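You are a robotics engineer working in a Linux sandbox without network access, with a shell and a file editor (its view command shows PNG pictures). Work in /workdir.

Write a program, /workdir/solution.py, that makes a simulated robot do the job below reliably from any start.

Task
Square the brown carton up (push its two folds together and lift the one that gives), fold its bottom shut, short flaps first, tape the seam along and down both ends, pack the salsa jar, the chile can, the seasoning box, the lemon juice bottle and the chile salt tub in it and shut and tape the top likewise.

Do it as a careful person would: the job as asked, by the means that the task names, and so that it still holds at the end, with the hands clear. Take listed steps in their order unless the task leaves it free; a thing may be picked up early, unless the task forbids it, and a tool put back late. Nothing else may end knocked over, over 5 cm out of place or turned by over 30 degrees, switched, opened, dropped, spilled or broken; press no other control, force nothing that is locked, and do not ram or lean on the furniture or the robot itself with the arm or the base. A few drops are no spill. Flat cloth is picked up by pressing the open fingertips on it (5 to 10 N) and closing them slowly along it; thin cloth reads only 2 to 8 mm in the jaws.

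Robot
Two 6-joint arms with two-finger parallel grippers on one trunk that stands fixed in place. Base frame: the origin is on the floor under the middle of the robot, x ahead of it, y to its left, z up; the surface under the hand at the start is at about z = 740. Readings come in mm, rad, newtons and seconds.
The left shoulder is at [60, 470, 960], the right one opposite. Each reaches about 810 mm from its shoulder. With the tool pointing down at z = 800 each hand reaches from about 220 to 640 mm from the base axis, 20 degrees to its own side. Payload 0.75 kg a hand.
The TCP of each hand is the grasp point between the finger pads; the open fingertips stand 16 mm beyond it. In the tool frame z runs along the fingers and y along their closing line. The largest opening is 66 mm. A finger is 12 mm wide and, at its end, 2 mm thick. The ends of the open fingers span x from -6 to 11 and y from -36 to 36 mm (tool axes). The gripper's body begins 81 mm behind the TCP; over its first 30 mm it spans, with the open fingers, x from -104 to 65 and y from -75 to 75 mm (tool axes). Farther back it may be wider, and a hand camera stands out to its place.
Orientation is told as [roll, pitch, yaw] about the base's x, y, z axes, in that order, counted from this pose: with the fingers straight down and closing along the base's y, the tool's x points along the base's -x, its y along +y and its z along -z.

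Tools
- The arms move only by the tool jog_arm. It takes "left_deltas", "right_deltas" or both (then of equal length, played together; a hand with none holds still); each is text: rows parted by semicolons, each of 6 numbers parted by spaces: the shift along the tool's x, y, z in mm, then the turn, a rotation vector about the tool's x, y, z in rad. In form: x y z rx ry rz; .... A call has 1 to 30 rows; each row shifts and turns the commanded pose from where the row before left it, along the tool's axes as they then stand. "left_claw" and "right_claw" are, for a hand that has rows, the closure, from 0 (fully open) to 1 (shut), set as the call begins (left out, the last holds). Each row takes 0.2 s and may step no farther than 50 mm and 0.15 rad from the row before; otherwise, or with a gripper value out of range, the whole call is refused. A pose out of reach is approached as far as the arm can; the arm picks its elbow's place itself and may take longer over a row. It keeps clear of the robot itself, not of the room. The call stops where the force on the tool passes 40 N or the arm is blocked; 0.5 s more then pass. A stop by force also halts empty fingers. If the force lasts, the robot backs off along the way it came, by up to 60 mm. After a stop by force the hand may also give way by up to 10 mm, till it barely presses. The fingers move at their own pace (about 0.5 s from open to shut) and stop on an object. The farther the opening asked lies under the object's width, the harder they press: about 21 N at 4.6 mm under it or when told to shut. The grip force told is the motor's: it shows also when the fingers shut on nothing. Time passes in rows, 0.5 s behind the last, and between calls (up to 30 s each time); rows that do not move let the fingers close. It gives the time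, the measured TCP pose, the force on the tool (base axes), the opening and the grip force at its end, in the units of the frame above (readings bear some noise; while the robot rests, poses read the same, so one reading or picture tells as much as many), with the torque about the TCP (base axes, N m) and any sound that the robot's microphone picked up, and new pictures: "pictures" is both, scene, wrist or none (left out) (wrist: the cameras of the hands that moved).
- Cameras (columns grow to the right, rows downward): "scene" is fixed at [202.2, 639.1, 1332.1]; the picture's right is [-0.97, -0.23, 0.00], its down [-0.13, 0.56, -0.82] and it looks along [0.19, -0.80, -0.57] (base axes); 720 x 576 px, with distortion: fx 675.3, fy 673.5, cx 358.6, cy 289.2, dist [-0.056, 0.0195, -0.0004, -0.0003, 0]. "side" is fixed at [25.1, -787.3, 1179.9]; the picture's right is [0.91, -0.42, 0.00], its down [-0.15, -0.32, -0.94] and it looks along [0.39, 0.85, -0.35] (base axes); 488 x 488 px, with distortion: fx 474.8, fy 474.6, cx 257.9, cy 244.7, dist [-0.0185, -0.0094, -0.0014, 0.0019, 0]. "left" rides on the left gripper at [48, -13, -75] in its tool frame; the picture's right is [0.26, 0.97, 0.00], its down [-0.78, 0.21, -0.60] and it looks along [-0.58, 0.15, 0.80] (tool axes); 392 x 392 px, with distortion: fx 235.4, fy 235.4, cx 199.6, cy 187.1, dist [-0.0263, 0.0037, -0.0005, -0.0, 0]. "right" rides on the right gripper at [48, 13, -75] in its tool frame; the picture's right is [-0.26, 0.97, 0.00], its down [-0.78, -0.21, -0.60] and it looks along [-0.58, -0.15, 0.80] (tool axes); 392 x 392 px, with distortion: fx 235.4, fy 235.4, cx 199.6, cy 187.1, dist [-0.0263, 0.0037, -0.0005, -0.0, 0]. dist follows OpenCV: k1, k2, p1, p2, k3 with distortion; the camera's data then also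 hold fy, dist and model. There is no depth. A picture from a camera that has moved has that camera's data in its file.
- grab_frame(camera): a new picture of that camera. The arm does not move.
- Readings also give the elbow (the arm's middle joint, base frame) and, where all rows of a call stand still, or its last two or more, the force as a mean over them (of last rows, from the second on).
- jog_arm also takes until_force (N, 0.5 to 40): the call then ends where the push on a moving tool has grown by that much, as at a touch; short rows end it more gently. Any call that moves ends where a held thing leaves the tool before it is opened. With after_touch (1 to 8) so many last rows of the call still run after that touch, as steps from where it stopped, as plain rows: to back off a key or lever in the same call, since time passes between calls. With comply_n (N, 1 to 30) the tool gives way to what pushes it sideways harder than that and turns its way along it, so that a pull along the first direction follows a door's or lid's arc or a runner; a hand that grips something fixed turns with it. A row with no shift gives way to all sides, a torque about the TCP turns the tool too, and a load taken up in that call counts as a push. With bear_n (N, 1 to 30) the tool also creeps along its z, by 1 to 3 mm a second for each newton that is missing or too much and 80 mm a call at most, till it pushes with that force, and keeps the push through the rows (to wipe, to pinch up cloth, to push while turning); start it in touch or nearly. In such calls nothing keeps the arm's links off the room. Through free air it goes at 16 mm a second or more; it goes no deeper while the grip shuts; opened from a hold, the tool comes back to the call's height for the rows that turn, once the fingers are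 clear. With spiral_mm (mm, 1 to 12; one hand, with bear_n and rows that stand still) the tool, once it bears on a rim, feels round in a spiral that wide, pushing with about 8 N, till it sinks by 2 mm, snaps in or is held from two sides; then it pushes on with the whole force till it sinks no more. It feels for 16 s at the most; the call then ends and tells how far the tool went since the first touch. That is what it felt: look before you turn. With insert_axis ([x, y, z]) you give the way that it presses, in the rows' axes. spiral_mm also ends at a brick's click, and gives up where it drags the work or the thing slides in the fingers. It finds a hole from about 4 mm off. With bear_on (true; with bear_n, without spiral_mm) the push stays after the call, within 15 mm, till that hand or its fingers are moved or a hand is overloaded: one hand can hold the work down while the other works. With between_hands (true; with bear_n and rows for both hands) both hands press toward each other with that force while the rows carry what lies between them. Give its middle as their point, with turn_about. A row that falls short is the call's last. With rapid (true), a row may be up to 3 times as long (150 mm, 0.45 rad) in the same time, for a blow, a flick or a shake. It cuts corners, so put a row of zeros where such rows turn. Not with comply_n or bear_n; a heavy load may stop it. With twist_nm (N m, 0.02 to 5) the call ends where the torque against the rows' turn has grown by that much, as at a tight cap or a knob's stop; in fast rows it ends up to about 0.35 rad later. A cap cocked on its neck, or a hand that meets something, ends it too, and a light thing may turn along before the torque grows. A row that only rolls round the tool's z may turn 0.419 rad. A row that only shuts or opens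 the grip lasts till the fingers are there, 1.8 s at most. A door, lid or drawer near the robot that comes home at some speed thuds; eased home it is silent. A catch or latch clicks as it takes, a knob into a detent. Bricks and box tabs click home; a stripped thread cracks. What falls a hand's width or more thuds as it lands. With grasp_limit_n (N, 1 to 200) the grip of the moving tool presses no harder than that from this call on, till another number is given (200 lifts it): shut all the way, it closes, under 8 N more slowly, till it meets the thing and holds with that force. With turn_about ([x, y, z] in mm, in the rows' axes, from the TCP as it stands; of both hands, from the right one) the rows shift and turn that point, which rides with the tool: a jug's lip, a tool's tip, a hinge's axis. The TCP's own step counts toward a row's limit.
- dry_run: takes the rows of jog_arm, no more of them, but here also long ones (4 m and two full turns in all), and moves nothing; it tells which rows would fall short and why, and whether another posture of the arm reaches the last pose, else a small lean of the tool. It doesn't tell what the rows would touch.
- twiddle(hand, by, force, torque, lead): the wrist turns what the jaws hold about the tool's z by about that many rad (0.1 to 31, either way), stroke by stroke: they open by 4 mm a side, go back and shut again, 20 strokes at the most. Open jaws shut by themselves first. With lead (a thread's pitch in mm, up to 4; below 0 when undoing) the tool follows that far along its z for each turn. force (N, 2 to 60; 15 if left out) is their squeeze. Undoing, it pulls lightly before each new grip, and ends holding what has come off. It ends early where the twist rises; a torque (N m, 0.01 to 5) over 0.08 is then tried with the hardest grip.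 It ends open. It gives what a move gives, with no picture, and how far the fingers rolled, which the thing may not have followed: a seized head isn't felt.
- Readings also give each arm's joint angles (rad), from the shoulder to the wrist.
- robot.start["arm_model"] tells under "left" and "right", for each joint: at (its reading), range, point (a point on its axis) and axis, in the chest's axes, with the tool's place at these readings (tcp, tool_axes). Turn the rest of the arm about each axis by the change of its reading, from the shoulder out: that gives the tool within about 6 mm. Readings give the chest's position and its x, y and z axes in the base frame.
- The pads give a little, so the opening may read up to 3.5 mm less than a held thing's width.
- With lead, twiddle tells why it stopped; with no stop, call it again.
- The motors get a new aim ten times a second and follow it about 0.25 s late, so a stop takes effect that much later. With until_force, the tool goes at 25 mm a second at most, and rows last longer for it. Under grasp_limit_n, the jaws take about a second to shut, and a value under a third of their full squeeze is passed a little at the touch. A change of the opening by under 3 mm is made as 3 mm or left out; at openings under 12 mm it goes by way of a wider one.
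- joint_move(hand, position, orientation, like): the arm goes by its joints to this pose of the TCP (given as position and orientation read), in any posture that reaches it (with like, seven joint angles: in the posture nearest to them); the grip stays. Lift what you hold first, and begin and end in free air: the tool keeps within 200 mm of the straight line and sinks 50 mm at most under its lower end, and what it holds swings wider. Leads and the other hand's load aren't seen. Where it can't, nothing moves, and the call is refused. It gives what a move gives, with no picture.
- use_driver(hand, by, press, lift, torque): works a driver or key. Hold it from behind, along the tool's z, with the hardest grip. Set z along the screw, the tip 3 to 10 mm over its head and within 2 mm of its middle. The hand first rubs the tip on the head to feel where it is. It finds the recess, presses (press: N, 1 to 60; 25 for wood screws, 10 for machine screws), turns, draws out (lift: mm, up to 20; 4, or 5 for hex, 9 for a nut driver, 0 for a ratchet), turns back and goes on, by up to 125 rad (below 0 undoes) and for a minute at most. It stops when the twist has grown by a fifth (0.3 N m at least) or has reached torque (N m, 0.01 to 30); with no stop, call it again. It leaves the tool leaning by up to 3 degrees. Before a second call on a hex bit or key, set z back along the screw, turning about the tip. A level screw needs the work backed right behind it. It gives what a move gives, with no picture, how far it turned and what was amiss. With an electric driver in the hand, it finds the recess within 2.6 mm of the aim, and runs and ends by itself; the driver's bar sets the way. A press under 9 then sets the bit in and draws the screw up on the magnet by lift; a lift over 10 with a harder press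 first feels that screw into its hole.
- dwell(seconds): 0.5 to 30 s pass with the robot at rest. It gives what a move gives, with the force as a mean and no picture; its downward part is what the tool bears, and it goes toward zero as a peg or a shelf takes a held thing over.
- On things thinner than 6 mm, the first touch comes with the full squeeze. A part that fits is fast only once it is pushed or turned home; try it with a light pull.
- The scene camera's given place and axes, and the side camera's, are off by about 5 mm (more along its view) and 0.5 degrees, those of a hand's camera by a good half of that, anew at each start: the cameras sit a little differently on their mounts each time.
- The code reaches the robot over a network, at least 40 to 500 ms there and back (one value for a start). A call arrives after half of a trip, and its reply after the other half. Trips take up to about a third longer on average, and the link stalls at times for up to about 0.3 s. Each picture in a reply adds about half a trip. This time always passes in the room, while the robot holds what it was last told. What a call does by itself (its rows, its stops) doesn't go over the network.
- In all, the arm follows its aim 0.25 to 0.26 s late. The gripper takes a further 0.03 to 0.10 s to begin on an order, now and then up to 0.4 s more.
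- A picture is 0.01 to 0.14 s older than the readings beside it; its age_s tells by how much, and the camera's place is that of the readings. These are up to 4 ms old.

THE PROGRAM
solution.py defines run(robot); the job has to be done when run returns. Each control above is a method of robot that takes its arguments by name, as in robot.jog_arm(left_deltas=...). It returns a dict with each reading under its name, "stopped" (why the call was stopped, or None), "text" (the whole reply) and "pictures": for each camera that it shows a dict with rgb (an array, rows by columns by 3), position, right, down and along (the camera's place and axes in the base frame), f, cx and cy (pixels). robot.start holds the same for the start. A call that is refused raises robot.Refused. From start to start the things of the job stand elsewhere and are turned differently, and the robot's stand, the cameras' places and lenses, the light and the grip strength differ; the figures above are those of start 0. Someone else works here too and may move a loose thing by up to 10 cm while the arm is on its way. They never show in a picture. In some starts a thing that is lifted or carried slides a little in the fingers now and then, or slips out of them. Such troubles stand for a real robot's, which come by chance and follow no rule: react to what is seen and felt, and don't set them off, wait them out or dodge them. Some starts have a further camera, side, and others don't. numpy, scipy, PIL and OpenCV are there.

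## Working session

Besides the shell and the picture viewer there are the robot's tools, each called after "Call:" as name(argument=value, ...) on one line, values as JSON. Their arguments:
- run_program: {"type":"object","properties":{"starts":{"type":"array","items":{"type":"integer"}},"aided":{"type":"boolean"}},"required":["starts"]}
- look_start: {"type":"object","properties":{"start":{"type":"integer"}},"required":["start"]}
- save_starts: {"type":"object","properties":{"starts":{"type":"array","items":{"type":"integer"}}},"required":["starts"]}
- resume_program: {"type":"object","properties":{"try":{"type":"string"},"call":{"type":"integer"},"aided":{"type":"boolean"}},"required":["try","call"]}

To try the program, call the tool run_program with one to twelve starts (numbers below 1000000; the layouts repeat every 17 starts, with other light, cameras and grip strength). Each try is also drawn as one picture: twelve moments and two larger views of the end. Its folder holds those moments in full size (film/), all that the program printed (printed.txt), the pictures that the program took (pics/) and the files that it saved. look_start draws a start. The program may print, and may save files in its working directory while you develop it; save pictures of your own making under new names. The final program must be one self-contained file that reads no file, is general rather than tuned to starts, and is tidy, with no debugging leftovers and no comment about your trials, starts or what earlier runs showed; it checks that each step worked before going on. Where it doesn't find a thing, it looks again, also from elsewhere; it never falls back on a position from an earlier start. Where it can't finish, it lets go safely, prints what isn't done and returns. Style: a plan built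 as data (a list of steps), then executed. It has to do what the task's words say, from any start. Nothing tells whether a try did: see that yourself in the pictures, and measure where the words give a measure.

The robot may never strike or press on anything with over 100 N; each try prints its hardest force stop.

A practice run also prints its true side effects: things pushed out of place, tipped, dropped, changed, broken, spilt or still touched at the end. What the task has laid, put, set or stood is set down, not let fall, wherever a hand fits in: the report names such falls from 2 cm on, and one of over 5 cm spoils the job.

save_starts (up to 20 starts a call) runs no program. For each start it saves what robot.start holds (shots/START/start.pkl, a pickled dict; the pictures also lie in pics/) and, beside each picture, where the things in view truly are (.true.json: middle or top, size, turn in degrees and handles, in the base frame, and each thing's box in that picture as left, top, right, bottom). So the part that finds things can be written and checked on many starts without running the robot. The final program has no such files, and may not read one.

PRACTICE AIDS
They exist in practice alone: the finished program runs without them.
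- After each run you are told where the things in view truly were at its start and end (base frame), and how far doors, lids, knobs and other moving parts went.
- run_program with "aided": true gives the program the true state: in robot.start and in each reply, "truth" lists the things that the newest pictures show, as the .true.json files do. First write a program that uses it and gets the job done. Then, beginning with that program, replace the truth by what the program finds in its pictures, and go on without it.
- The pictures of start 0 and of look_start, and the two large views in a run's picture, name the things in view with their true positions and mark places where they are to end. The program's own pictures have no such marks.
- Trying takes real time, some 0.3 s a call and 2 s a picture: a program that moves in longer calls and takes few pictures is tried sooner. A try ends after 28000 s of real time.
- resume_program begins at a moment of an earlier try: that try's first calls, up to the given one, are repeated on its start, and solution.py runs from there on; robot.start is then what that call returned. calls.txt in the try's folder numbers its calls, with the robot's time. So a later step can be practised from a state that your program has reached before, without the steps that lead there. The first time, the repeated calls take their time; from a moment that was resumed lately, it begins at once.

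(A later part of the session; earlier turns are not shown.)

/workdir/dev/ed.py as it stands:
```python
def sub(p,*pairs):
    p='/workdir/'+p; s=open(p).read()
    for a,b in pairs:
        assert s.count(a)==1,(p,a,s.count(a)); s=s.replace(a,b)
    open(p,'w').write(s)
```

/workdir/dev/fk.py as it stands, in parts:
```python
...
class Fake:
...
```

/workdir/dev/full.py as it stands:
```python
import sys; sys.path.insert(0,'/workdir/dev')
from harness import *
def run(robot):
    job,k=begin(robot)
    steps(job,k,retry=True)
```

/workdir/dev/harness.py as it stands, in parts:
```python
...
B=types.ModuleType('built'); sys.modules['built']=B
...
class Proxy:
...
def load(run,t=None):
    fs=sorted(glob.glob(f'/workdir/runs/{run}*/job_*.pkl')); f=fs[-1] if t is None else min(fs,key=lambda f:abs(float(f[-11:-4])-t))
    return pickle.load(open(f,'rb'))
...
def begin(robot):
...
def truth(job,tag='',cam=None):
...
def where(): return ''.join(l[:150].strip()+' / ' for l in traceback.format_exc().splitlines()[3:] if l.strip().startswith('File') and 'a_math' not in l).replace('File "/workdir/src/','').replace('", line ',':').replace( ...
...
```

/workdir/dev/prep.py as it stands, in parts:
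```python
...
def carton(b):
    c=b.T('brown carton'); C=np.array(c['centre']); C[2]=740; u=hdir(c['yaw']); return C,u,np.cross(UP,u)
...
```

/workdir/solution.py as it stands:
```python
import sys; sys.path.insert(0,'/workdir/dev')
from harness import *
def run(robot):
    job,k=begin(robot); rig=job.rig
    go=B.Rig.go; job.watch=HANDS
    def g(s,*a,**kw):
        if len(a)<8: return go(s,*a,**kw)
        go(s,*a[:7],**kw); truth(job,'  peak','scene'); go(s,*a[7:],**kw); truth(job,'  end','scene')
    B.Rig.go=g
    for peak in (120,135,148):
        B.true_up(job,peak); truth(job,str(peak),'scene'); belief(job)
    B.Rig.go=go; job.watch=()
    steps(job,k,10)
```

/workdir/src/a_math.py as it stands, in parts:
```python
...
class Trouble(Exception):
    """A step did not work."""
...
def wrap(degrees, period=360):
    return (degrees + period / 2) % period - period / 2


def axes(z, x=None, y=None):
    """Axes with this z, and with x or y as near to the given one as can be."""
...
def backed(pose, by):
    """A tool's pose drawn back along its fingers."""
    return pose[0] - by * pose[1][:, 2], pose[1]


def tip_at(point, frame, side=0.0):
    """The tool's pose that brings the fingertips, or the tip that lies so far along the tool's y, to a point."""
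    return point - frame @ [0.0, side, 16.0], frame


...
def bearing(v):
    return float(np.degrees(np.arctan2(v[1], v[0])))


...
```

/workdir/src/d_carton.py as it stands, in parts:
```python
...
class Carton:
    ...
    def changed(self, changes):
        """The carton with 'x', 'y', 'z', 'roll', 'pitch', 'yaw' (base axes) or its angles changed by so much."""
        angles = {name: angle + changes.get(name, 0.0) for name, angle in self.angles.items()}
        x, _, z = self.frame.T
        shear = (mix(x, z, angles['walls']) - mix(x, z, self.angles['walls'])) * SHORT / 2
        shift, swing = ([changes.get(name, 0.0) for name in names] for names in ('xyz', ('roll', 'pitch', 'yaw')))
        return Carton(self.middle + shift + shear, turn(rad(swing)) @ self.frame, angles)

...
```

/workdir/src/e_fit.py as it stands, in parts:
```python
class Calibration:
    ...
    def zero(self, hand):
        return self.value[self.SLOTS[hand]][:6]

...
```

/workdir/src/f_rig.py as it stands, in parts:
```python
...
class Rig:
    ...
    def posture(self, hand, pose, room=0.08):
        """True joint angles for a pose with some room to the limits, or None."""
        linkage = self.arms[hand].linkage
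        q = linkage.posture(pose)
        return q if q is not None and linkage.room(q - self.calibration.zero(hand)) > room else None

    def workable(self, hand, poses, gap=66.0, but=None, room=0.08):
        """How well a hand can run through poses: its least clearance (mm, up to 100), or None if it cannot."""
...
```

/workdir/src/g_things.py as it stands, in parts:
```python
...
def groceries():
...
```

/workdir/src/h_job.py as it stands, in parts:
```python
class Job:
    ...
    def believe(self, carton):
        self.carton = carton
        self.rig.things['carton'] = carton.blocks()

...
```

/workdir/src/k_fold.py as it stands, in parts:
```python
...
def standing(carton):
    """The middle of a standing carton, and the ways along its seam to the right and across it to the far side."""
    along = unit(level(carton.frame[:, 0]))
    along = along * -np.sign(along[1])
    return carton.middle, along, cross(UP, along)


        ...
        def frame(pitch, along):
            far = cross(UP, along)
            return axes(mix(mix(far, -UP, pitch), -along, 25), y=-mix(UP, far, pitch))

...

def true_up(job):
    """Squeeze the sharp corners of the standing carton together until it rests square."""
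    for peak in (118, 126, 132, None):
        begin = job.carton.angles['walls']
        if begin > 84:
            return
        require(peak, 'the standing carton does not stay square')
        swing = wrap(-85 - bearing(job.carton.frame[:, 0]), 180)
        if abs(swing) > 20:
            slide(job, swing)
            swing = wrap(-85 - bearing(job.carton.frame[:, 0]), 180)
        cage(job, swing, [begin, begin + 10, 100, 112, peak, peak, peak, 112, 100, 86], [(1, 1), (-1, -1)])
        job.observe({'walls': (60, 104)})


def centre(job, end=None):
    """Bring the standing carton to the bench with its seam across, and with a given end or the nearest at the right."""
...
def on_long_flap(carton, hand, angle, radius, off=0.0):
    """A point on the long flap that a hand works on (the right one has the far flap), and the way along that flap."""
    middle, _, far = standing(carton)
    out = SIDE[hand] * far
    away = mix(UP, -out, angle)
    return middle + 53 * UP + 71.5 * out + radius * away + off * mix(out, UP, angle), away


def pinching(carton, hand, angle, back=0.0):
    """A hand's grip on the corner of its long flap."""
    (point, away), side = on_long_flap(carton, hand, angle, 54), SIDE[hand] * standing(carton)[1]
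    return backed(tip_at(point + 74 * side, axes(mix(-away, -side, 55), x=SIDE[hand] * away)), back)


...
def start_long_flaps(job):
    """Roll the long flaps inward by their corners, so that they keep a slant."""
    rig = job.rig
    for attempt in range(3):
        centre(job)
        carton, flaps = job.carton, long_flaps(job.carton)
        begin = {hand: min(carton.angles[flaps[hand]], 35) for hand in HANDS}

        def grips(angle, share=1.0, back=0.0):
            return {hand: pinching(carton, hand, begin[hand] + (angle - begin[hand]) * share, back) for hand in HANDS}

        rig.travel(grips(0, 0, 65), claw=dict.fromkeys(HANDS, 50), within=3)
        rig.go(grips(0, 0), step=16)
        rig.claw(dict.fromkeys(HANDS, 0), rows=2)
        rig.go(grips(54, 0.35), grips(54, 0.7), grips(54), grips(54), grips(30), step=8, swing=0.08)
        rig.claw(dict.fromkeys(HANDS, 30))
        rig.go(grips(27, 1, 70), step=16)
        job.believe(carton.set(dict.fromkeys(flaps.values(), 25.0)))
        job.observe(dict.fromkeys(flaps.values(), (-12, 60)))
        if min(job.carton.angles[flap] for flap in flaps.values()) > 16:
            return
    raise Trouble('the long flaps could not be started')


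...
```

```bash
cd /workdir && cat dev/try.py
```

```text
"""kinematic dry run of solution.py from a saved job: python3 dev/try.py RUN [TIME]"""
exec(open('/workdir/dev/fk.py').read())
sys.path.insert(0,'/workdir'); os.chdir('/tmp')
run=sys.argv[1]; J=load(run,float(sys.argv[2]) if len(sys.argv)>2 else None); n=int(glob.glob(f'/workdir/runs/{run}*')[0].split('start')[1])
import solution
B.Job.observe=lambda s,*a,**k:types.SimpleNamespace(pictures=[]); B.taped=lambda *a:True; B.Thing.find=lambda *a,**k:True; B.measure_gun=lambda *a:1999; solution.gun_st=lambda *a:0
B.Job.locate=lambda s,*a,**k:types.SimpleNamespace(score=lambda:1,counts=np.ones(1)*999,carton=s.carton)
_j=Fake.jog_arm
def jog(s,**k):
    g={h:s.r[h+'_finger_gap'] for h in HANDS}; _j(s,**k); job=J[0]
    for h in HANDS:
        if k.get(h+'_claw')==1:
            a=job.arms[h]
            if a.cargo or k.get('grasp_limit_n') in(13,15,200): s.r[h+'_finger_gap']=g[h]
            for t in [job.gun,*job.groceries.values()]:
                if t.name in job.rig.things and min(b.distance(a.target[0]) for b in t.blocks())<3: s.r[h+'_finger_gap']=t.grip
    return dict(s.r)
Fake.jog_arm=jog
solution.run(Fake(n,J))
```

```bash
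cd /workdir && cat > dev/reach.py <<'EOF'
"""every step from the corners of centre()'s tolerance: python3 dev/reach.py RUN TIME PART"""
src=open('/workdir/dev/try.py').read(); exec(src[:src.index('solution.run')].replace('import solution','solution=types.SimpleNamespace()'))
import itertools
job,k,_=J; J=list(J); job.believe(job.carton.set({'walls':89.0})); part=int(sys.argv[3])
for t in B.groceries(): g=job.groceries[t.name]; g.squeeze=t.squeeze
for i in range(k,len(B.PLAN)):
    name,fn,*a=B.PLAN[i]; job.rig.robot=None; blob=pickle.dumps(job); o=''
    corners=[c for c in itertools.product((-21,21),(-49,49),(-7.9,7.9)) if (c[0]>0)==part] if i in (8,9,10,11,12,14,15,21,22,23,24,25) else []
    for dx,dy,dw in corners+[(0,0,0)]:
        job=J[0]=pickle.loads(blob); job.rig.robot=Proxy(Fake(n,J)); c=job.carton
        job.believe(c.changed({'x':312+dx-c.middle[0],'y':dy-c.middle[1],'yaw':wrap(-90+dw-bearing(c.frame[:,0]),180)}))
        try: fn(job,*a)
        except Exception as e: o+=f"\n    {dx},{dy},{dw} {where()[-110:]} {e}"
    print(i,name,o,flush=True)
EOF
(timeout 550 python3 dev/reach.py 108_start3 198 0 > /tmp/r0.txt 2>&1 &  timeout 550 python3 dev/reach.py 108_start3 198 1 > /tmp/r1.txt 2>&1; wait); cat /tmp/r0.txt /tmp/r1.txt
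```

```text
8 fold the short bottom flaps 
9 start the long bottom flaps 
    -21,-49,-7.9 k_fold:202, in start_long_flaps / f_rig:172, in go /  a pose is out of reach
    -21,49,-7.9 k_fold:202, in start_long_flaps / f_rig:172, in go /  a pose is out of reach
10 fold the long bottom flaps 
11 tape half of the bottom 
12 turn the carton round 
13 tape the other half of the bottom 
14 turn the carton over 
15 spread the top flaps 
16 pack the salsa jar 
17 pack the chile can 
18 pack the seasoning box 
19 pack the lemon juice bottle 
20 pack the chile salt tub 
21 fold the short top flaps 
22 fold the far top flap over them 
23 fold the long top flaps 
24 tape half of the top 
25 turn the carton round 
26 tape the other half of the top 
8 fold the short bottom flaps 
9 start the long bottom flaps 
    21,49,-7.9 k_fold:202, in start_long_flaps / f_rig:172, in go /  a pose is out of reach
10 fold the long bottom flaps 
11 tape half of the bottom 
12 turn the carton round 
13 tape the other half of the bottom 
14 turn the carton over 
15 spread the top flaps 
16 pack the salsa jar 
17 pack the chile can 
18 pack the seasoning box 
19 pack the lemon juice bottle 
20 pack the chile salt tub 
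21 fold the short top flaps 
22 fold the far top flap over them 
23 fold the long top flaps 
24 tape half of the top 
25 turn the carton round 
26 tape the other half of the top 
```

```bash
cd /workdir && cat > /tmp/r.py <<'EOF'
exec(open('/workdir/dev/fk.py').read())
import itertools
job,k,T=load('108_start3',239); rig=job.rig; c0=job.carton
def pin(carton,hand,angle,back,lean):
    (point, away), side = B.on_long_flap(carton, hand, angle, 54), SIDE[hand] * B.standing(carton)[1]
    return backed(tip_at(point + 74 * side, axes(mix(-away, -side, lean), x=SIDE[hand] * away)), back)
for hand in HANDS:
  for lean in (45,50,55,60,65):
    worst=[]
    for dx,dy,dw,b in itertools.product((-21,21),(-49,49),(-7.9,7.9),(-13,0)):
        c=c0.changed({'x':312+dx-c0.middle[0],'y':dy-c0.middle[1],'yaw':wrap(-90+dw-bearing(c0.frame[:,0]),180)})
        P=[pin(c,hand,b,65,lean)]+[pin(c,hand,a,0,lean) for a in np.linspace(b,54,12)]+[pin(c,hand,27,70,lean)]
        L=job.arms[hand].linkage; Q=np.array([L.posture(p) for p in P])-rig.calibration.zero(hand)
        r=np.c_[Q-L.limits[:,0],L.limits[:,1]-Q,Q[:,4]].min(0); worst.append((round(r.min(),2),int(r.argmin()),dx,dy,dw,b))
    print(hand,lean,sorted(worst)[:3])
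print(L.limits.T)
EOF
timeout 200 python3 /tmp/r.py
```

```text
left 45 [(np.float64(0.22), 12, -21, 49, 7.9, -13), (np.float64(0.24), 12, -21, -49, 7.9, -13), (np.float64(0.24), 12, 21, -49, 7.9, -13)]
left 50 [(np.float64(0.1), 12, -21, -49, 7.9, -13), (np.float64(0.1), 12, -21, 49, 7.9, -13), (np.float64(0.11), 12, 21, -49, 7.9, -13)]
left 55 [(np.float64(-0.04), 3, -21, -49, 7.9, -13), (np.float64(0.07), 12, 21, -49, 7.9, -13), (np.float64(0.08), 12, -21, 49, 7.9, -13)]
left 60 [(np.float64(-0.02), 11, -21, -49, 7.9, -13), (np.float64(0.16), 12, 21, -49, 7.9, -13), (np.float64(0.2), 12, -21, 49, 7.9, -13)]
left 65 [(np.float64(-0.03), 11, -21, -49, 7.9, -13), (np.float64(0.14), 5, -21, 49, 7.9, -13), (np.float64(0.14), 5, 21, -49, 7.9, -13)]
right 45 [(np.float64(-0.07), 3, -21, 49, 7.9, -13), (np.float64(-0.07), 3, -21, 49, 7.9, 0), (np.float64(-0.03), 5, 21, 49, -7.9, 0)]
right 50 [(np.float64(-0.08), 9, 21, -49, -7.9, 0), (np.float64(-0.04), 3, -21, -49, -7.9, -13), (np.float64(-0.03), 9, 21, -49, -7.9, -13)]
right 55 [(np.float64(-0.08), 3, 21, 49, -7.9, 0), (np.float64(-0.07), 9, -21, -49, -7.9, 0), (np.float64(-0.03), 9, -21, -49, -7.9, -13)]
right 60 [(np.float64(-0.08), 9, -21, 49, -7.9, 0), (np.float64(-0.07), 9, 21, 49, -7.9, -13), (np.float64(-0.07), 9, 21, 49, -7.9, 0)]
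right 65 [(np.float64(-0.06), 9, -21, 49, -7.9, -13), (np.float64(-0.06), 9, -21, 49, -7.9, 0), (np.float64(0.13), 9, 21, 49, -7.9, -13)]
[[-3.1 -1.8  0.  -3.1 -1.8 -3.1]
 [ 3.1  1.2  3.1  3.1  2.2  3.1]]
```

```bash
cd /workdir && python3 - <<'EOF'
s=open('/tmp/r.py').read()
s=s.replace("(45,50,55,60,65)","(25,30,35,40,45,50,55,60,65,70,75,80)").replace("np.linspace(b,54,12)","np.linspace(b,54,30)")
s=s.replace("print(hand,lean,sorted(worst)[:3])","print(hand,lean,' '.join('%2.0f'%(100*w[0]) for w in worst))").replace("print(L.limits.T)","")
open('/tmp/r.py','w').write(s)
EOF
timeout 200 python3 /tmp/r.py
```

```text
left 25 48 48 69 69 48 48 71 74 35 35 59 59 39 39 66 66
left 30 54 54 65 71 54 54 59 69 41 41 64 64 46 46 58 72
left 35 51 59 52 58 55 60 47 58 47 47 51 63 52 52 46 63
left 40 43 63 38 46 51 65 34 49 49 52 37 51 58 58 35 55
left 45 37 63 24 34 50 70 22 41 46 57 24 41 58 63 24 49
left 50 36 60 10 24 52 74 10 35 45 60 11 33 62 68 19 45
left 55 40 61 -4 20 58 75  8 34 49 64  7 30 68 72 22 46
left 60 47 64 -2 24 56 69 20 39 56 66 16 33 67 76 32 50
left 65 53 69 -3 34 52 64 14 44 61 69 14 41 57 77 34 54
left 70 39 73 -6 35 41 59  4 38 47 71  5 51 45 73 20 48
left 75 28 60 -9 24 30 56 -2 32 36 67 -1 37 34 63 10 42
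left 80 19 49 -7 16 20 47 -7 24 27 57 -5 27 25 53  3 33Traceback (most recent call last):
  File "/tmp/r.py", line 13, in <module>
    L=job.arms[hand].linkage; Q=np.array([L.posture(p) for p in P])-rig.calibration.zero(hand)
                                ~~~~~~~~^^^^^^^^^^^^^^^^^^^^^^^^^^^
ValueError: setting an array element with a sequence. The requested array has an inhomogeneous shape after 1 dimensions. The detected shape was (32,) + inhomogeneous part.
```

```bash
cd /workdir && sed -i "s/for hand in HANDS:/for hand in ['right']:/; s/Q=np.array(\[L.posture(p) for p in P\])/Q=np.array([np.full(6,-9.) if L.posture(p) is None else L.posture(p) for p in P])/; s/100\*w\[0\]/max(-9,100*w[0])/" /tmp/r.py; timeout 200 python3 /tmp/r.py
```

```text
right 25 -9 -5  3 -1 -9 -7 -5 -7 -4 -5  9  2 -9 -9 -9 -4
right 30 -9 -9 14 13 -9 -7 -4 -7 -1 -5  7  7 -5 -5  4  1
right 35 -6 -9  7  1 -6 -6 -0 -8  1 -5 -7 -7 -2 -3 10 10
right 40  2 -3  2  2 -4 -5  4  4 10 -3 27 27  1 -1 -3 -6
right 45  5  4 34 34  3 -3 -7 -7  0 -7 41 41 11  7 20 20
right 50 -2 -8 49 49  5  4 21 21 -9 -6 55 55  8  2 36 36
right 55 -7 -8 63 63 -2 -4 42 42  6  6 68 68 -6 -6 49 49
right 60  6  6 68 68 -8 -8 57 57 27 27 78 80 -7 -7 62 62
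right 65 25 25 70 70 -6 -6 68 68 42 42 77 83 13 13 63 73
right 70 40 40 73 73 12 12 73 77 55 55 76 84 29 29 63 71
right 75 52 52 77 77 27 27 72 78 66 66 74 81 42 42 62 69
right 80 52 52 75 79 39 39 70 75 67 67 72 77 53 53 60 66
```

```bash
cd /workdir && cat > /tmp/e.py <<'EOF'
exec(open('/workdir/dev/ed.py').read())
sub('src/k_fold.py',
('def pinching(carton, hand, angle, back=0.0):','def pinching(carton, hand, lean, angle, back=0.0):'),
('''axes(mix(-away, -side, 55), x=SIDE[hand] * away)), back)
''','''axes(mix(-away, -side, lean), x=SIDE[hand] * away)), back)


def pinch_lean(job, hand, begin):
    """A lean of the grip on a long flap that keeps the wrist well bent while the flap is rolled."""
    for room, lean in itertools.product((0.25, 0.08), (55, 48, 62, 41, 69, 75)):
        way = [pinching(job.carton, hand, lean, *at) for at in ((begin, 65), (begin, 0), (27, 0), (54, 0), (27, 0), (27, 70))]
        if job.rig.workable(hand, way, room=room):
            return lean
    raise Trouble('the long flaps are out of reach')
'''),
('''35) for hand in HANDS}

''','''35) for hand in HANDS}
        leans = {hand: pinch_lean(job, hand, begin[hand]) for hand in HANDS}

'''),
('pinching(carton, hand, begin[hand] + ','pinching(carton, hand, leans[hand], begin[hand] + '),
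("-85 - bearing","-84 - bearing") if 0 else ("def true_up","def true_up"))
EOF
python3 /tmp/e.py; sed -i 's/if i in (8,9,10,11,12,14,15,21,22,23,24,25)/if i in eval(sys.argv[4])/; s/for i in range(k,len(B.PLAN))/for i in range(k,max(eval(sys.argv[4]))+1)/' dev/reach.py; for p in 0 1; do timeout 250 python3 dev/reach.py 108_start3 198 $p "(9,)"; done; cp dev/full.py solution.py; grep -n " 212.9" runs/108_start2/calls.txt
```

```text
8 fold the short bottom flaps 
9 start the long bottom flaps 
8 fold the short bottom flaps 
9 start the long bottom flaps 
134:134 212.9 s jog_arm
```

Call:
run_program(starts=[4,5], aided=true)

```text
start 4: the program ran to its end; ended at 838 s after 531 calls; force stops 1, the hardest at 40 N; side effects: none; picture: runs/110_start4/film.png
truly, at the start (base frame, mm): brown carton middle [324.0, -75.0, 742.0], turned -84.0 degrees; salsa jar middle [461.0, 183.0, 778.0], turned 30.0 degrees; brown carton inside top [277.0, -81.0, 813.0], turned -84.0 degrees; chile can middle [288.0, 139.0, 770.0], turned 96.0 degrees; seasoning box middle [501.0, 21.0, 779.0], turned -35.0 degrees; lemon juice bottle middle [496.0, -118.0, 782.0], turned -69.0 degrees; chile salt tub middle [516.0, -221.0, 781.0], turned 165.0 degrees; brown carton left wall middle [320.0, -40.0, 748.0], turned to 2.0 degrees (shut 90.0, open 0.0); brown carton left top flap middle [405.0, -31.0, 748.0], turned to 0.0 degrees (shut 90.0, open 0.0); brown carton back wall middle [340.0, -214.0, 751.0], turned to 178.0 degrees (shut 90.0, open 0.0); brown carton back top flap middle [428.0, -205.0, 751.0], turned to 0.0 degrees (shut 90.0, open 0.0); brown carton right top flap middle [428.0, -240.0, 744.0], turned to -0.0 degrees (shut 90.0, open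 0.0); brown carton right wall middle [344.0, -250.0, 744.0], turned to 2.0 degrees (shut 90.0, open 0.0); brown carton front top flap middle [413.0, -66.0, 742.0], turned to 0.0 degrees (shut 90.0, open 0.0); brown carton left bottom flap middle [236.0, -50.0, 748.0], turned to 0.0 degrees (shut 90.0, open 0.0); brown carton back bottom flap middle [251.0, -224.0, 751.0], turned to 0.0 degrees (shut 90.0, open 0.0)
truly, at the end (base frame, mm): brown carton middle [240.0, 4.0, 795.0], turned 88.0 degrees; salsa jar middle [352.0, 46.0, 785.0], turned -1.0 degrees; brown carton inside top [312.0, 2.0, 748.0], turned 88.0 degrees; chile can middle [348.0, -47.0, 777.0], turned -56.0 degrees; seasoning box middle [412.0, 302.0, 757.0], turned 0.0 degrees; lemon juice bottle middle [496.0, -118.0, 782.0], turned -69.0 degrees; chile salt tub middle [516.0, -221.0, 781.0], turned 165.0 degrees; brown carton right top flap middle [316.0, 137.0, 867.0], turned to -49.2 degrees (shut 90.0, open 0.0); brown carton left top flap middle [308.0, -130.0, 869.0], turned to -46.6 degrees (shut 90.0, open 0.0); red tape gun middle [357.0, -379.0, 769.0], turned 7.0 degrees; brown carton right wall middle [315.0, 110.0, 795.0], turned to 89.3 degrees (shut 90.0, open 0.0); brown carton left wall middle [309.0, -104.0, 795.0], turned to 89.3 degrees (shut 90.0, open 0.0); white pit collar middle [441.0, 430.0, 749.0], turned -90.0 degrees; brown carton front top flap middle [241.0, 4.0, 884.0], turned to 1.3 degrees (shut 90.0, open 0.0); yellow pit collar middle [391.0, 515.0, 749.0], turned -90.0 degrees; bamboo stake middle [592.0, 370.0, 852.0], turned -90.0 degrees
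truly, parts that move: brown carton left wall turns from 90 (shut) to 0 (open) degrees: 2 at the start, 2 to 135 on the way, 89.3 at the end; brown carton left top flap turns from 90 (shut) to 0 (open) degrees: 0 at the start, -46.6 to 1.4 on the way, -46.6 at the end; brown carton back wall turns from 90 (shut) to 0 (open) degrees: 178 at the start, 45 to 178 on the way, 90.7 at the end; brown carton back top flap turns from 90 (shut) to 0 (open) degrees: 0 at the start, -2.4 to 2.1 on the way, -0.1 at the end; brown carton right top flap turns from 90 (shut) to 0 (open) degrees: -0 at the start, -49.3 to 1.5 on the way, -49.2 at the end; brown carton right wall turns from 90 (shut) to 0 (open) degrees: 2 at the start, 2 to 135 on the way, 89.3 at the end; brown carton front top flap turns from 90 (shut) to 0 (open) degrees: 0 at the start, -0.7 to 3.8 on the way, 1.3 at the end; brown carton left bottom flap turns from 90 (shut) to 0 (open) degrees: 0 at the start, 0 to 161.5 on the way, 90 at the end
 limit at 40 N (the readings are from after the stop); the commanded pose is now the measured one
== 3 (64s) 187.0 t=187 C 313,94,742 y-85 t0 a=2
   b 312,93,742 y-85 a=2 
== 4 (52s) 239.2 t=239 C 315,100,742 y-86 t0 a=15
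   b 315,98,742 y-86 a=15 
== 5 (20s) 259.4 t=259 C 317,98,742 y-86 t0 a=41
   b 315,98,742 y-86 a=41 
== 6 (24s) 282.9 t=283 C 319,119,742 y-87 t0 a=80
   b 318,118,742 y-87 a=79 
== 7 (22s) 305.1 t=305 C 245,-19,864 y-91 t90 a=72
   b 245,-20,864 y-91 a=72 
== 8 (37s) 341.8 t=342 C 236,5,864 y-87 t90 a=88 LB=86 RB=84
   b 236,4,864 y-87 a=88 LB=85 RB=84
== 9 (19s) 361.2 t=361 C 237,7,864 y-88 t90 a=89 BB=21 FB=20 LB=86 RB=85
   b 236,7,864 y-88 a=88 BB=20 FB=20 LB=85 RB=84
== 10 (18s) 379.2 t=379 C 227,10,864 y-94 t90 a=89 BB=46 FB=46 LB=87 RB=87
   b 225,11,864 y-93 a=88 BB=43 FB=46 LB=85 RB=84
== 11 (86s) 465.6 t=466 C 232,30,864 y-88 t90 a=89 BB=90 FB=90 LB=90 RB=90
   b 229,31,864 y-88 a=88 BB=90 FB=90 LB=91 RB=91
== 12 (36s) 502.1 t=502 C 385,-4,864 y88 t90 a=89 BB=90 FB=90 LB=90 RB=90
   b 384,-5,864 y88 a=88 BB=90 FB=90 LB=91 RB=91
== 13 (92s) 594.0 t=594 C 387,-4,864 y88 t90 a=89 BB=90 FB=90 LB=90 RB=90
   b 385,-8,864 y89 a=88 BB=90 FB=90 LB=91 RB=91
== 14 (26s) 619.7 t=620 C 241,1,795 y89 t90 a=89
   b 240,-2,797 y88 a=88 
== 15 (13s) 633.0 t=633 C 240,4,795 y88 t90 a=89 LT=-47 RT=-49
   b 239,1,797 y88 a=88 LT=-45 RT=-51
== 16 (33s) 665.8 t=666 C 240,4,795 y88 t90 a=89 LT=-47 RT=-49 jar 352,46,785
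== 17 (32s) 697.7 t=698 C 240,4,795 y88 t90 a=89 LT=-47 RT=-49 jar 352,46,785 can 348,-47,777
  !! n_pack:90, in pack / i_carry:41, in pick / h_job:92, in seek / 
  !! t=733 C 240,4,795 y88 t90 a=89 LT=-47 RT=-49 jar 352,46,785 can 348,-47,777
   b 238,1,797 y88 a=88 LT=-45 RT=-51
Trouble in the step "pack the seasoning box": the seasoning box was not found
  !! n_pack:90, in pack / i_carry:41, in pick / h_job:92, in seek / 
  !! t=783 C 240,4,795 y88 t90  LT=-47 RT=-49 jar 352,46,785 can 348,-47,777
   b 239,1,797 y88 a=88 LT=-42 RT=-49
Trouble in the step "pack the seasoning box": the seasoning box was not found
  !! n_pack:90, in pack / i_carry:41, in pick / h_job:92, in seek / 
  !! t=833 C 240,4,795 y88 t90  LT=-47 RT=-49 jar 352,46,785 can 348,-47,777
   b 239,1,797 y88 a=88 LT=-46 RT=-49
Trouble in the step "pack the seasoning box": the seasoning box was not found
FAILED 18 pack the seasoning box
 AssertionError
 t=838 C 240,4,795 y88 t90 a=89 LT=-47 RT=-49 jar 352,46,785 can 348,-47,777
   b 239,1,797 y88 a=88 LT=-46 RT=-49

start 5: the program ran to its end; ended at 983 s after 624 calls; force stops 3, the hardest at 42 N; side effects: none; picture: runs/110_start5/film.png
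truly, at the start (base frame, mm): brown carton middle [305.0, -73.0, 742.0], turned -90.0 degrees; salsa jar middle [340.0, 204.0, 778.0], turned 38.0 degrees; brown carton inside top [258.0, -73.0, 813.0], turned -90.0 degrees; chile can middle [457.0, 158.0, 770.0], turned -110.0 degrees; seasoning box middle [502.0, -45.0, 779.0], turned 95.0 degrees; lemon juice bottle middle [493.0, -131.0, 782.0], turned -16.0 degrees; chile salt tub middle [487.0, -211.0, 781.0], turned -97.0 degrees; brown carton back top flap middle [394.0, -213.0, 751.0], turned to 0.0 degrees (shut 90.0, open 0.0); brown carton back wall middle [305.0, -212.0, 751.0], turned to 178.0 degrees (shut 90.0, open 0.0); brown carton front top flap middle [394.0, -73.0, 742.0], turned to 0.0 degrees (shut 90.0, open 0.0); brown carton left top flap middle [390.0, -38.0, 748.0], turned to 0.0 degrees (shut 90.0, open 0.0); brown carton left wall middle [305.0, -37.0, 748.0], turned to 2.0 degrees (shut 90.0, open 0.0); brown carton back bottom flap middle [216.0, -212.0, 751.0], turned to 0.0 degrees (shut 90.0, open 0.0); red tape gun middle [356.0, -383.0, 769.0], turned 5.0 degrees; brown carton front bottom flap middle [216.0, -72.0, 742.0], turned to 0.0 degrees (shut 90.0, open 0.0); brown carton left bottom flap middle [220.0, -37.0, 748.0], turned to 0.0 degrees (shut 90.0, open 0.0)
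truly, at the end (base frame, mm): brown carton middle [217.0, -20.0, 795.0], turned 87.0 degrees; salsa jar middle [332.0, 23.0, 785.0], turned 127.0 degrees; brown carton inside top [288.0, -23.0, 748.0], turned 87.0 degrees; chile can middle [323.0, -71.0, 777.0], turned 97.0 degrees; seasoning box middle [265.0, -24.0, 783.0], turned 178.0 degrees; chile salt tub middle [243.0, -74.0, 788.0], turned -11.0 degrees; press lever middle [399.0, -613.0, 751.0], turned -90.0 degrees; red tape gun middle [354.0, -381.0, 769.0], turned 6.0 degrees; brown carton right top flap middle [292.0, 50.0, 855.0], turned to 72.1 degrees (shut 90.0, open 0.0); brown carton right wall middle [293.0, 84.0, 795.0], turned to 89.4 degrees (shut 90.0, open 0.0); white pit collar middle [441.0, 430.0, 749.0], turned -90.0 degrees; bamboo stake middle [592.0, 370.0, 852.0], turned -90.0 degrees; pressing plate middle [396.0, -757.0, 762.0], turned -90.0 degrees; brown carton front top flap middle [217.0, -20.0, 884.0], turned to 1.5 degrees (shut 90.0, open 0.0); brown carton back top flap middle [355.0, -25.0, 883.0], turned to 7.7 degrees (shut 90.0, open 0.0); sprouted avocado pit middle [591.0, 405.0, 807.0], turned -90.0 degrees
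truly, parts that move: brown carton back top flap turns from 90 (shut) to 0 (open) degrees: 0 at the start, -1.3 to 28.2 on the way, 7.7 at the end; brown carton back wall turns from 90 (shut) to 0 (open) degrees: 178 at the start, 45 to 178 on the way, 90.6 at the end; brown carton front top flap turns from 90 (shut) to 0 (open) degrees: 0 at the start, -0.7 to 4.2 on the way, 1.5 at the end; brown carton left top flap turns from 90 (shut) to 0 (open) degrees: 0 at the start, -49.8 to 97 on the way, 64.5 at the end; brown carton left wall turns from 90 (shut) to 0 (open) degrees: 2 at the start, 2 to 135 on the way, 89.4 at the end; brown carton back bottom flap turns from 90 (shut) to 0 (open) degrees: 0 at the start, -14.5 to 90.3 on the way, 90.1 at the end; brown carton front bottom flap turns from 90 (shut) to 0 (open) degrees: 0 at the start, 0 to 90.3 on the way, 90.2 at the end; brown carton left bottom flap turns from 90 (shut) to 0 (open) degrees: 0 at the start, 0 to 157.8 on the way, 89.8 at the end
robot's body; short by 4.0 mm and 0.017 rad)
   913.8 right hand out of reach, approached as far as the arm can: row 1 (row 1: the arm would meet the robot's body; short by 19.0 mm and 0.017 rad)
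   917.7 right hand out of reach, approached as far as the arm can: row 16 (row 16: joint 6 at its end (1 is at the shoulder); short by 10.0 mm and 0.192 rad)
  fit t=918 0.27 n224 False
   926.2 right hand out of reach, approached as far as the arm can: row 12 (row 12: the arm would meet the robot's body; short by 26.0 mm and 0.087 rad)
   927.0 right hand out of reach, approached as far as the arm can: row 1 (row 1: the arm would meet the robot's body; short by 14.0 mm and 0.087 rad)
   927.9 right hand out of reach, approached as far as the arm can: row 1 (row 1: the arm would meet the robot's body; short by 5.0 mm and 0.017 rad)
  fit t=934 0.38 n313 False
  fit t=953 0.30 n194 False
   961.1 right hand out of reach, approached as far as the arm can: row 13 (row 13: the arm would meet the robot's body; short by 58.0 mm and 0.122 rad)
  !! t=961 C 210,-9,795 y83 t90 a=89 BT=8 LT=65 RT=72 jar 329,25,785 can 314,-68,777 box 259,-17,783 tub 234,-66,788
   b 207,-11,797 y83 a=88 BT=8 LT=65 RT=71
Trouble in the step "fold the far top flap over them": row 1 steps farther than a row can; nothing moved
   966.2 right hand out of reach, approached as far as the arm can: row 1 (row 1: the arm would meet the robot's body; short by 24.0 mm and 0.052 rad)
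  STOP 976.9 stopped in row 4 (right hand): the force on the tool passed its limit at 42 N (the readings are from after the stop); the commanded pose is now the me
Trouble in the step "fold the far top flap over them": the arm was stopped: stopped in row 4 (right hand): the force on the tool passed its limit at 42 N (the readings are from after the stop); the commanded pose is now the measured one
   982.1 right hand out of reach, approached as far as the arm can: row 5 (row 5: joint 2 at its end (1 is at the shoulder); short by 53.0 mm and 0.07 rad)
FAILED 22 fold the far top flap over them
 AssertionError
 t=982 C 217,-20,795 y87 t90 a=89 BT=8 RT=72 jar 332,23,785 can 323,-71,777 box 265,-24,783 tub 243,-74,788
   b 207,-11,797 y83 a=88 BT=8 LT=65 RT=71
```

```bash
cd /workdir; head -14 runs/110_start4/printed.txt | cut -c1-200; echo; grep -v "^   b " runs/110_start5/printed.txt | cut -c1-190 | head -48
```

```text
== 0 (41s) 41.0 t=41 C 324,-75,742 y-84 t0 a=2
   b 322,-76,742 y-84 a=2 
== 1 (0s) 41.0 t=41 C 324,-75,742 y-84 t0 a=2
  STOP 104.6 stopped in row 6 (left hand): the held thing left the tool; the commanded pose is now the measured one
  !! i_carry:142, in clear_table / i_carry:131, in park / i_carry:125, in set_aside / f_rig:277, in travel / f_rig:140, in play / 
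  !! t=105 C 324,-75,742 y-84 t0 a=2
   b 322,-76,742 y-84 a=2 
Trouble in the step "make room on the table": the arm was stopped: stopped in row 6 (left hand): the held thing left the tool; the commanded pose is now the measured one
== 2 (82s) 123.1 t=123 C 324,-75,742 y-84 t0 a=2
  STOP 147.1 stopped in row 3 (left hand): the force on the tool passed its limit at 40 N (the readings are from after the stop); the commanded pose is now the mea
  !! j_square:32, in straighten / f_rig:173, in go / f_rig:140, in play / 
  !! t=147 C 313,94,742 y-84 t0 a=2
   b 310,92,742 y-84 a=2 
Trouble in the step "slide the flat carton into place": the arm was stopped: stopped in row 3 (left hand): the force on the tool passed its limit at 40 N (the readings are from after the stop); the co

== 0 (40s) 39.5 t=40 C 305,-73,742 y-90 t0 a=2
== 1 (0s) 39.5 t=40 C 305,-73,742 y-90 t0 a=2
  STOP 56.9 stopped in row 3 (left hand): the held thing left the tool; the commanded pose is now the measured one
  !! i_carry:142, in clear_table / i_carry:131, in park / i_carry:123, in set_aside / i_carry:82, in lifts / f_rig:176, in shift / f_rig:173, in go / f_rig:140, in play / 
  !! t=57 C 305,-73,742 y-90 t0 a=2
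Trouble in the step "make room on the table": the arm was stopped: stopped in row 3 (left hand): the held thing left the tool; the commanded pose is now the measured one
== 2 (78s) 117.0 t=117 C 305,-73,742 y-90 t0 a=2
  STOP 126.2 stopped in row 2 (right hand): the force on the tool passed its limit at 40 N (the readings are from after the stop); the commanded pose is now the me
  !! j_square:32, in straighten / f_rig:173, in go / f_rig:140, in play / 
  !! t=126 C 307,-65,742 y-88 t0 a=2
Trouble in the step "slide the flat carton into place": the arm was stopped: stopped in row 2 (right hand): the force on the tool passed its limit at 40 N (the readings are from after the st
== 3 (41s) 157.8 t=158 C 316,91,742 y-88 t0 a=2
== 4 (51s) 208.6 t=209 C 318,108,742 y-88 t0 a=14
== 5 (19s) 227.6 t=228 C 321,116,742 y-87 t0 a=41
== 6 (22s) 250.1 t=250 C 322,140,742 y-87 t0 a=81
  fit t=272 0.46 n714 True
== 7 (22s) 271.7 t=272 C 245,-29,864 y-89 t90 a=76
== 8 (35s) 306.5 t=306 C 241,-3,864 y-87 t90 a=88 LB=82 RB=86
== 9 (19s) 325.3 t=325 C 244,0,864 y-88 t90 a=90 BB=22 FB=21 LB=83 RB=86
== 10 (16s) 341.6 t=342 C 234,3,864 y-93 t90 a=89 BB=45 FB=45 LB=87 RB=87
== 11 (82s) 423.7 t=424 C 237,24,864 y-88 t90 a=89 BB=90 FB=90 LB=90 RB=90
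== 12 (36s) 460.0 t=460 C 391,-5,864 y88 t90 a=89 BB=90 FB=90 LB=90 RB=90
== 13 (89s) 549.3 t=549 C 394,-4,864 y88 t90 a=89 BB=90 FB=90 LB=90 RB=90
== 14 (25s) 574.7 t=575 C 247,1,795 y89 t90 a=89
== 15 (11s) 586.1 t=586 C 246,-2,795 y88 t90 a=89 LT=-50 RT=-49
== 16 (34s) 620.4 t=620 C 247,-1,795 y88 t90 a=89 LT=-50 RT=-49 jar 362,43,785
== 17 (32s) 652.2 t=652 C 247,-1,795 y88 t90 a=89 LT=-50 RT=-49 jar 362,43,785 can 354,-52,777
  fit t=695 0.45 n243 True
== 18 (56s) 708.2 t=708 C 247,-1,795 y88 t90 a=89 LT=-50 RT=-49 jar 362,43,785 can 354,-52,777 box 296,-5,783
  fit t=728 0.47 n247 True
== 19 (32s) 740.1 t=740 C 247,-1,795 y88 t90 a=89 LT=-50 RT=-49 jar 362,43,785 can 354,-52,777 box 296,-5,783 bottle 286,56,789
  fit t=761 0.47 n244 True
== 20 (32s) 772.5 t=772 C 247,-1,795 y88 t90 a=89 LT=-50 RT=-49 jar 362,43,785 can 354,-52,777 box 296,-5,783 bottle 286,56,789 tub 275,-56,788
== 21 (14s) 786.6 t=787 C 247,-1,795 y88 t90 a=89 LT=42 RT=35 jar 362,43,785 can 354,-51,777 box 296,-4,783 bottle 286,56,789 tub 275,-55,788
  fit t=808 0.31 n430 False
   820.0 left hand out of reach, approached as far as the arm can: row 3 (row 3: the arm would meet the robot's body; short by 9.0 mm and 0.0 rad)
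   820.9 left hand out of reach, approached as far as the arm can: row 1 (row 1: the arm would meet the robot's body; short by 4.0 mm and 0.0 rad)
  fit t=827 0.37 n350 False
   836.0 left hand out of reach, approached as far as the arm can: row 17 (row 17: the arm would meet the robot's body; short by 9.0 mm and 0.017 rad)
   837.1 left hand out of reach, approached as far as the arm can: row 2 (row 2: the arm would meet the robot's body; short by 4.0 mm and 0.0 rad)
   838.2 left hand out of reach, approached as far as the arm can: row 1 (row 1: the arm would meet the robot's body; short by 4.0 mm and 0.0 rad)
   839.0 left hand out of reach, approached as far as the arm can: row 1 (row 1: the arm would meet the robot's body; short by 18.0 mm and 0.017 rad)
  fit t=843 0.34 n329 False
   854.2 left hand out of reach, approached as far as the arm can: row 3 (row 3: the arm would meet the robot's body; short by 6.0 mm and 0.0 rad)
   855.0 left hand out of reach, approached as far as the arm can: row 1 (row 1: the arm would meet the robot's body; short by 6.0 mm and 0.035 rad)
   855.9 left hand out of reach, approached as far as the arm can: row 1 (row 1: the arm would meet the robot's body; short by 19.0 mm and 0.035 rad)
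  fit t=860 0.34 n387 False
  STOP 869.3 stopped in row 17 (left hand): the force on the tool passed its limit at 40 N (the readings are from after the stop); the commanded pose is now the me
```

```bash
cd /workdir && cat > solution.py <<'EOF'
import sys; sys.path.insert(0,'/workdir/dev')
from harness import *
def run(robot):
    job,k=begin(robot); truth(job,'','scene')
EOF
```

```text
(no output)
```

Call:
run_program(starts=[4], aided=true)

```text
start 4: the program ran to its end; ended at 0 s after 1 calls; force stops 0; side effects: none; picture: runs/111_start4/film.png
truly, at the start (base frame, mm): brown carton middle [324.0, -75.0, 742.0], turned -84.0 degrees; salsa jar middle [461.0, 183.0, 778.0], turned 30.0 degrees; brown carton inside top [277.0, -81.0, 813.0], turned -84.0 degrees; chile can middle [288.0, 139.0, 770.0], turned 96.0 degrees; seasoning box middle [501.0, 21.0, 779.0], turned -35.0 degrees; lemon juice bottle middle [496.0, -118.0, 782.0], turned -69.0 degrees; chile salt tub middle [516.0, -221.0, 781.0], turned 165.0 degrees; brown carton left wall middle [320.0, -40.0, 748.0], turned to 2.0 degrees (shut 90.0, open 0.0); brown carton left top flap middle [405.0, -31.0, 748.0], turned to 0.0 degrees (shut 90.0, open 0.0); brown carton back wall middle [340.0, -214.0, 751.0], turned to 178.0 degrees (shut 90.0, open 0.0); brown carton back top flap middle [428.0, -205.0, 751.0], turned to 0.0 degrees (shut 90.0, open 0.0); brown carton right top flap middle [428.0, -240.0, 744.0], turned to -0.0 degrees (shut 90.0, open 0.0); brown carton right wall middle [344.0, -250.0, 744.0], turned to 2.0 degrees (shut 90.0, open 0.0); brown carton front top flap middle [413.0, -66.0, 742.0], turned to 0.0 degrees (shut 90.0, open 0.0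); brown carton left bottom flap middle [236.0, -50.0, 748.0], turned to 0.0 degrees (shut 90.0, open 0.0); brown carton back bottom flap middle [251.0, -224.0, 751.0], turned to 0.0 degrees (shut 90.0, open 0.0)
truly, at the end (base frame, mm): brown carton middle [324.0, -75.0, 742.0], turned -84.0 degrees; salsa jar middle [461.0, 183.0, 778.0], turned 30.0 degrees; brown carton inside top [277.0, -81.0, 813.0], turned -84.0 degrees; chile can middle [288.0, 139.0, 770.0], turned 96.0 degrees; seasoning box middle [501.0, 21.0, 779.0], turned -35.0 degrees; lemon juice bottle middle [496.0, -118.0, 782.0], turned -69.0 degrees; chile salt tub middle [516.0, -221.0, 781.0], turned 165.0 degrees; brown carton left wall middle [320.0, -40.0, 748.0], turned to 2.0 degrees (shut 90.0, open 0.0); brown carton left top flap middle [405.0, -31.0, 748.0], turned to 0.0 degrees (shut 90.0, open 0.0); brown carton back wall middle [340.0, -214.0, 751.0], turned to 178.0 degrees (shut 90.0, open 0.0); brown carton back top flap middle [428.0, -205.0, 751.0], turned to 0.0 degrees (shut 90.0, open 0.0); brown carton right top flap middle [428.0, -240.0, 744.0], turned to -0.0 degrees (shut 90.0, open 0.0); brown carton right wall middle [344.0, -250.0, 744.0], turned to 2.0 degrees (shut 90.0, open 0.0); brown carton front top flap middle [413.0, -66.0, 742.0], turned to 0.0 degrees (shut 90.0, open 0.0); brown carton left bottom flap middle [236.0, -50.0, 748.0], turned to 0.0 degrees (shut 90.0, open 0.0); brown carton back bottom flap middle [251.0, -224.0, 751.0], turned to 0.0 degrees (shut 90.0, open 0.0)
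truly, parts that move: brown carton left wall turns from 90 (shut) to 0 (open) degrees: 2 at the start, 2 to 2 on the way, 2 at the end; brown carton left top flap turns from 90 (shut) to 0 (open) degrees: 0 at the start, 0 to 0 on the way, 0 at the end; brown carton back wall turns from 90 (shut) to 0 (open) degrees: 178 at the start, 178 to 178 on the way, 178 at the end; brown carton back top flap turns from 90 (shut) to 0 (open) degrees: 0 at the start, 0 to 0 on the way, 0 at the end; brown carton right top flap turns from 90 (shut) to 0 (open) degrees: -0 at the start, -0 to -0 on the way, -0 at the end; brown carton right wall turns from 90 (shut) to 0 (open) degrees: 2 at the start, 2 to 2 on the way, 2 at the end; brown carton front top flap turns from 90 (shut) to 0 (open) degrees: 0 at the start, 0 to 0 on the way, 0 at the end; brown carton left bottom flap turns from 90 (shut) to 0 (open) degrees: 0 at the start, 0 to 0 on the way, 0 at the end
 t=0 C 324,-75,742 y-84 t0 a=2
```

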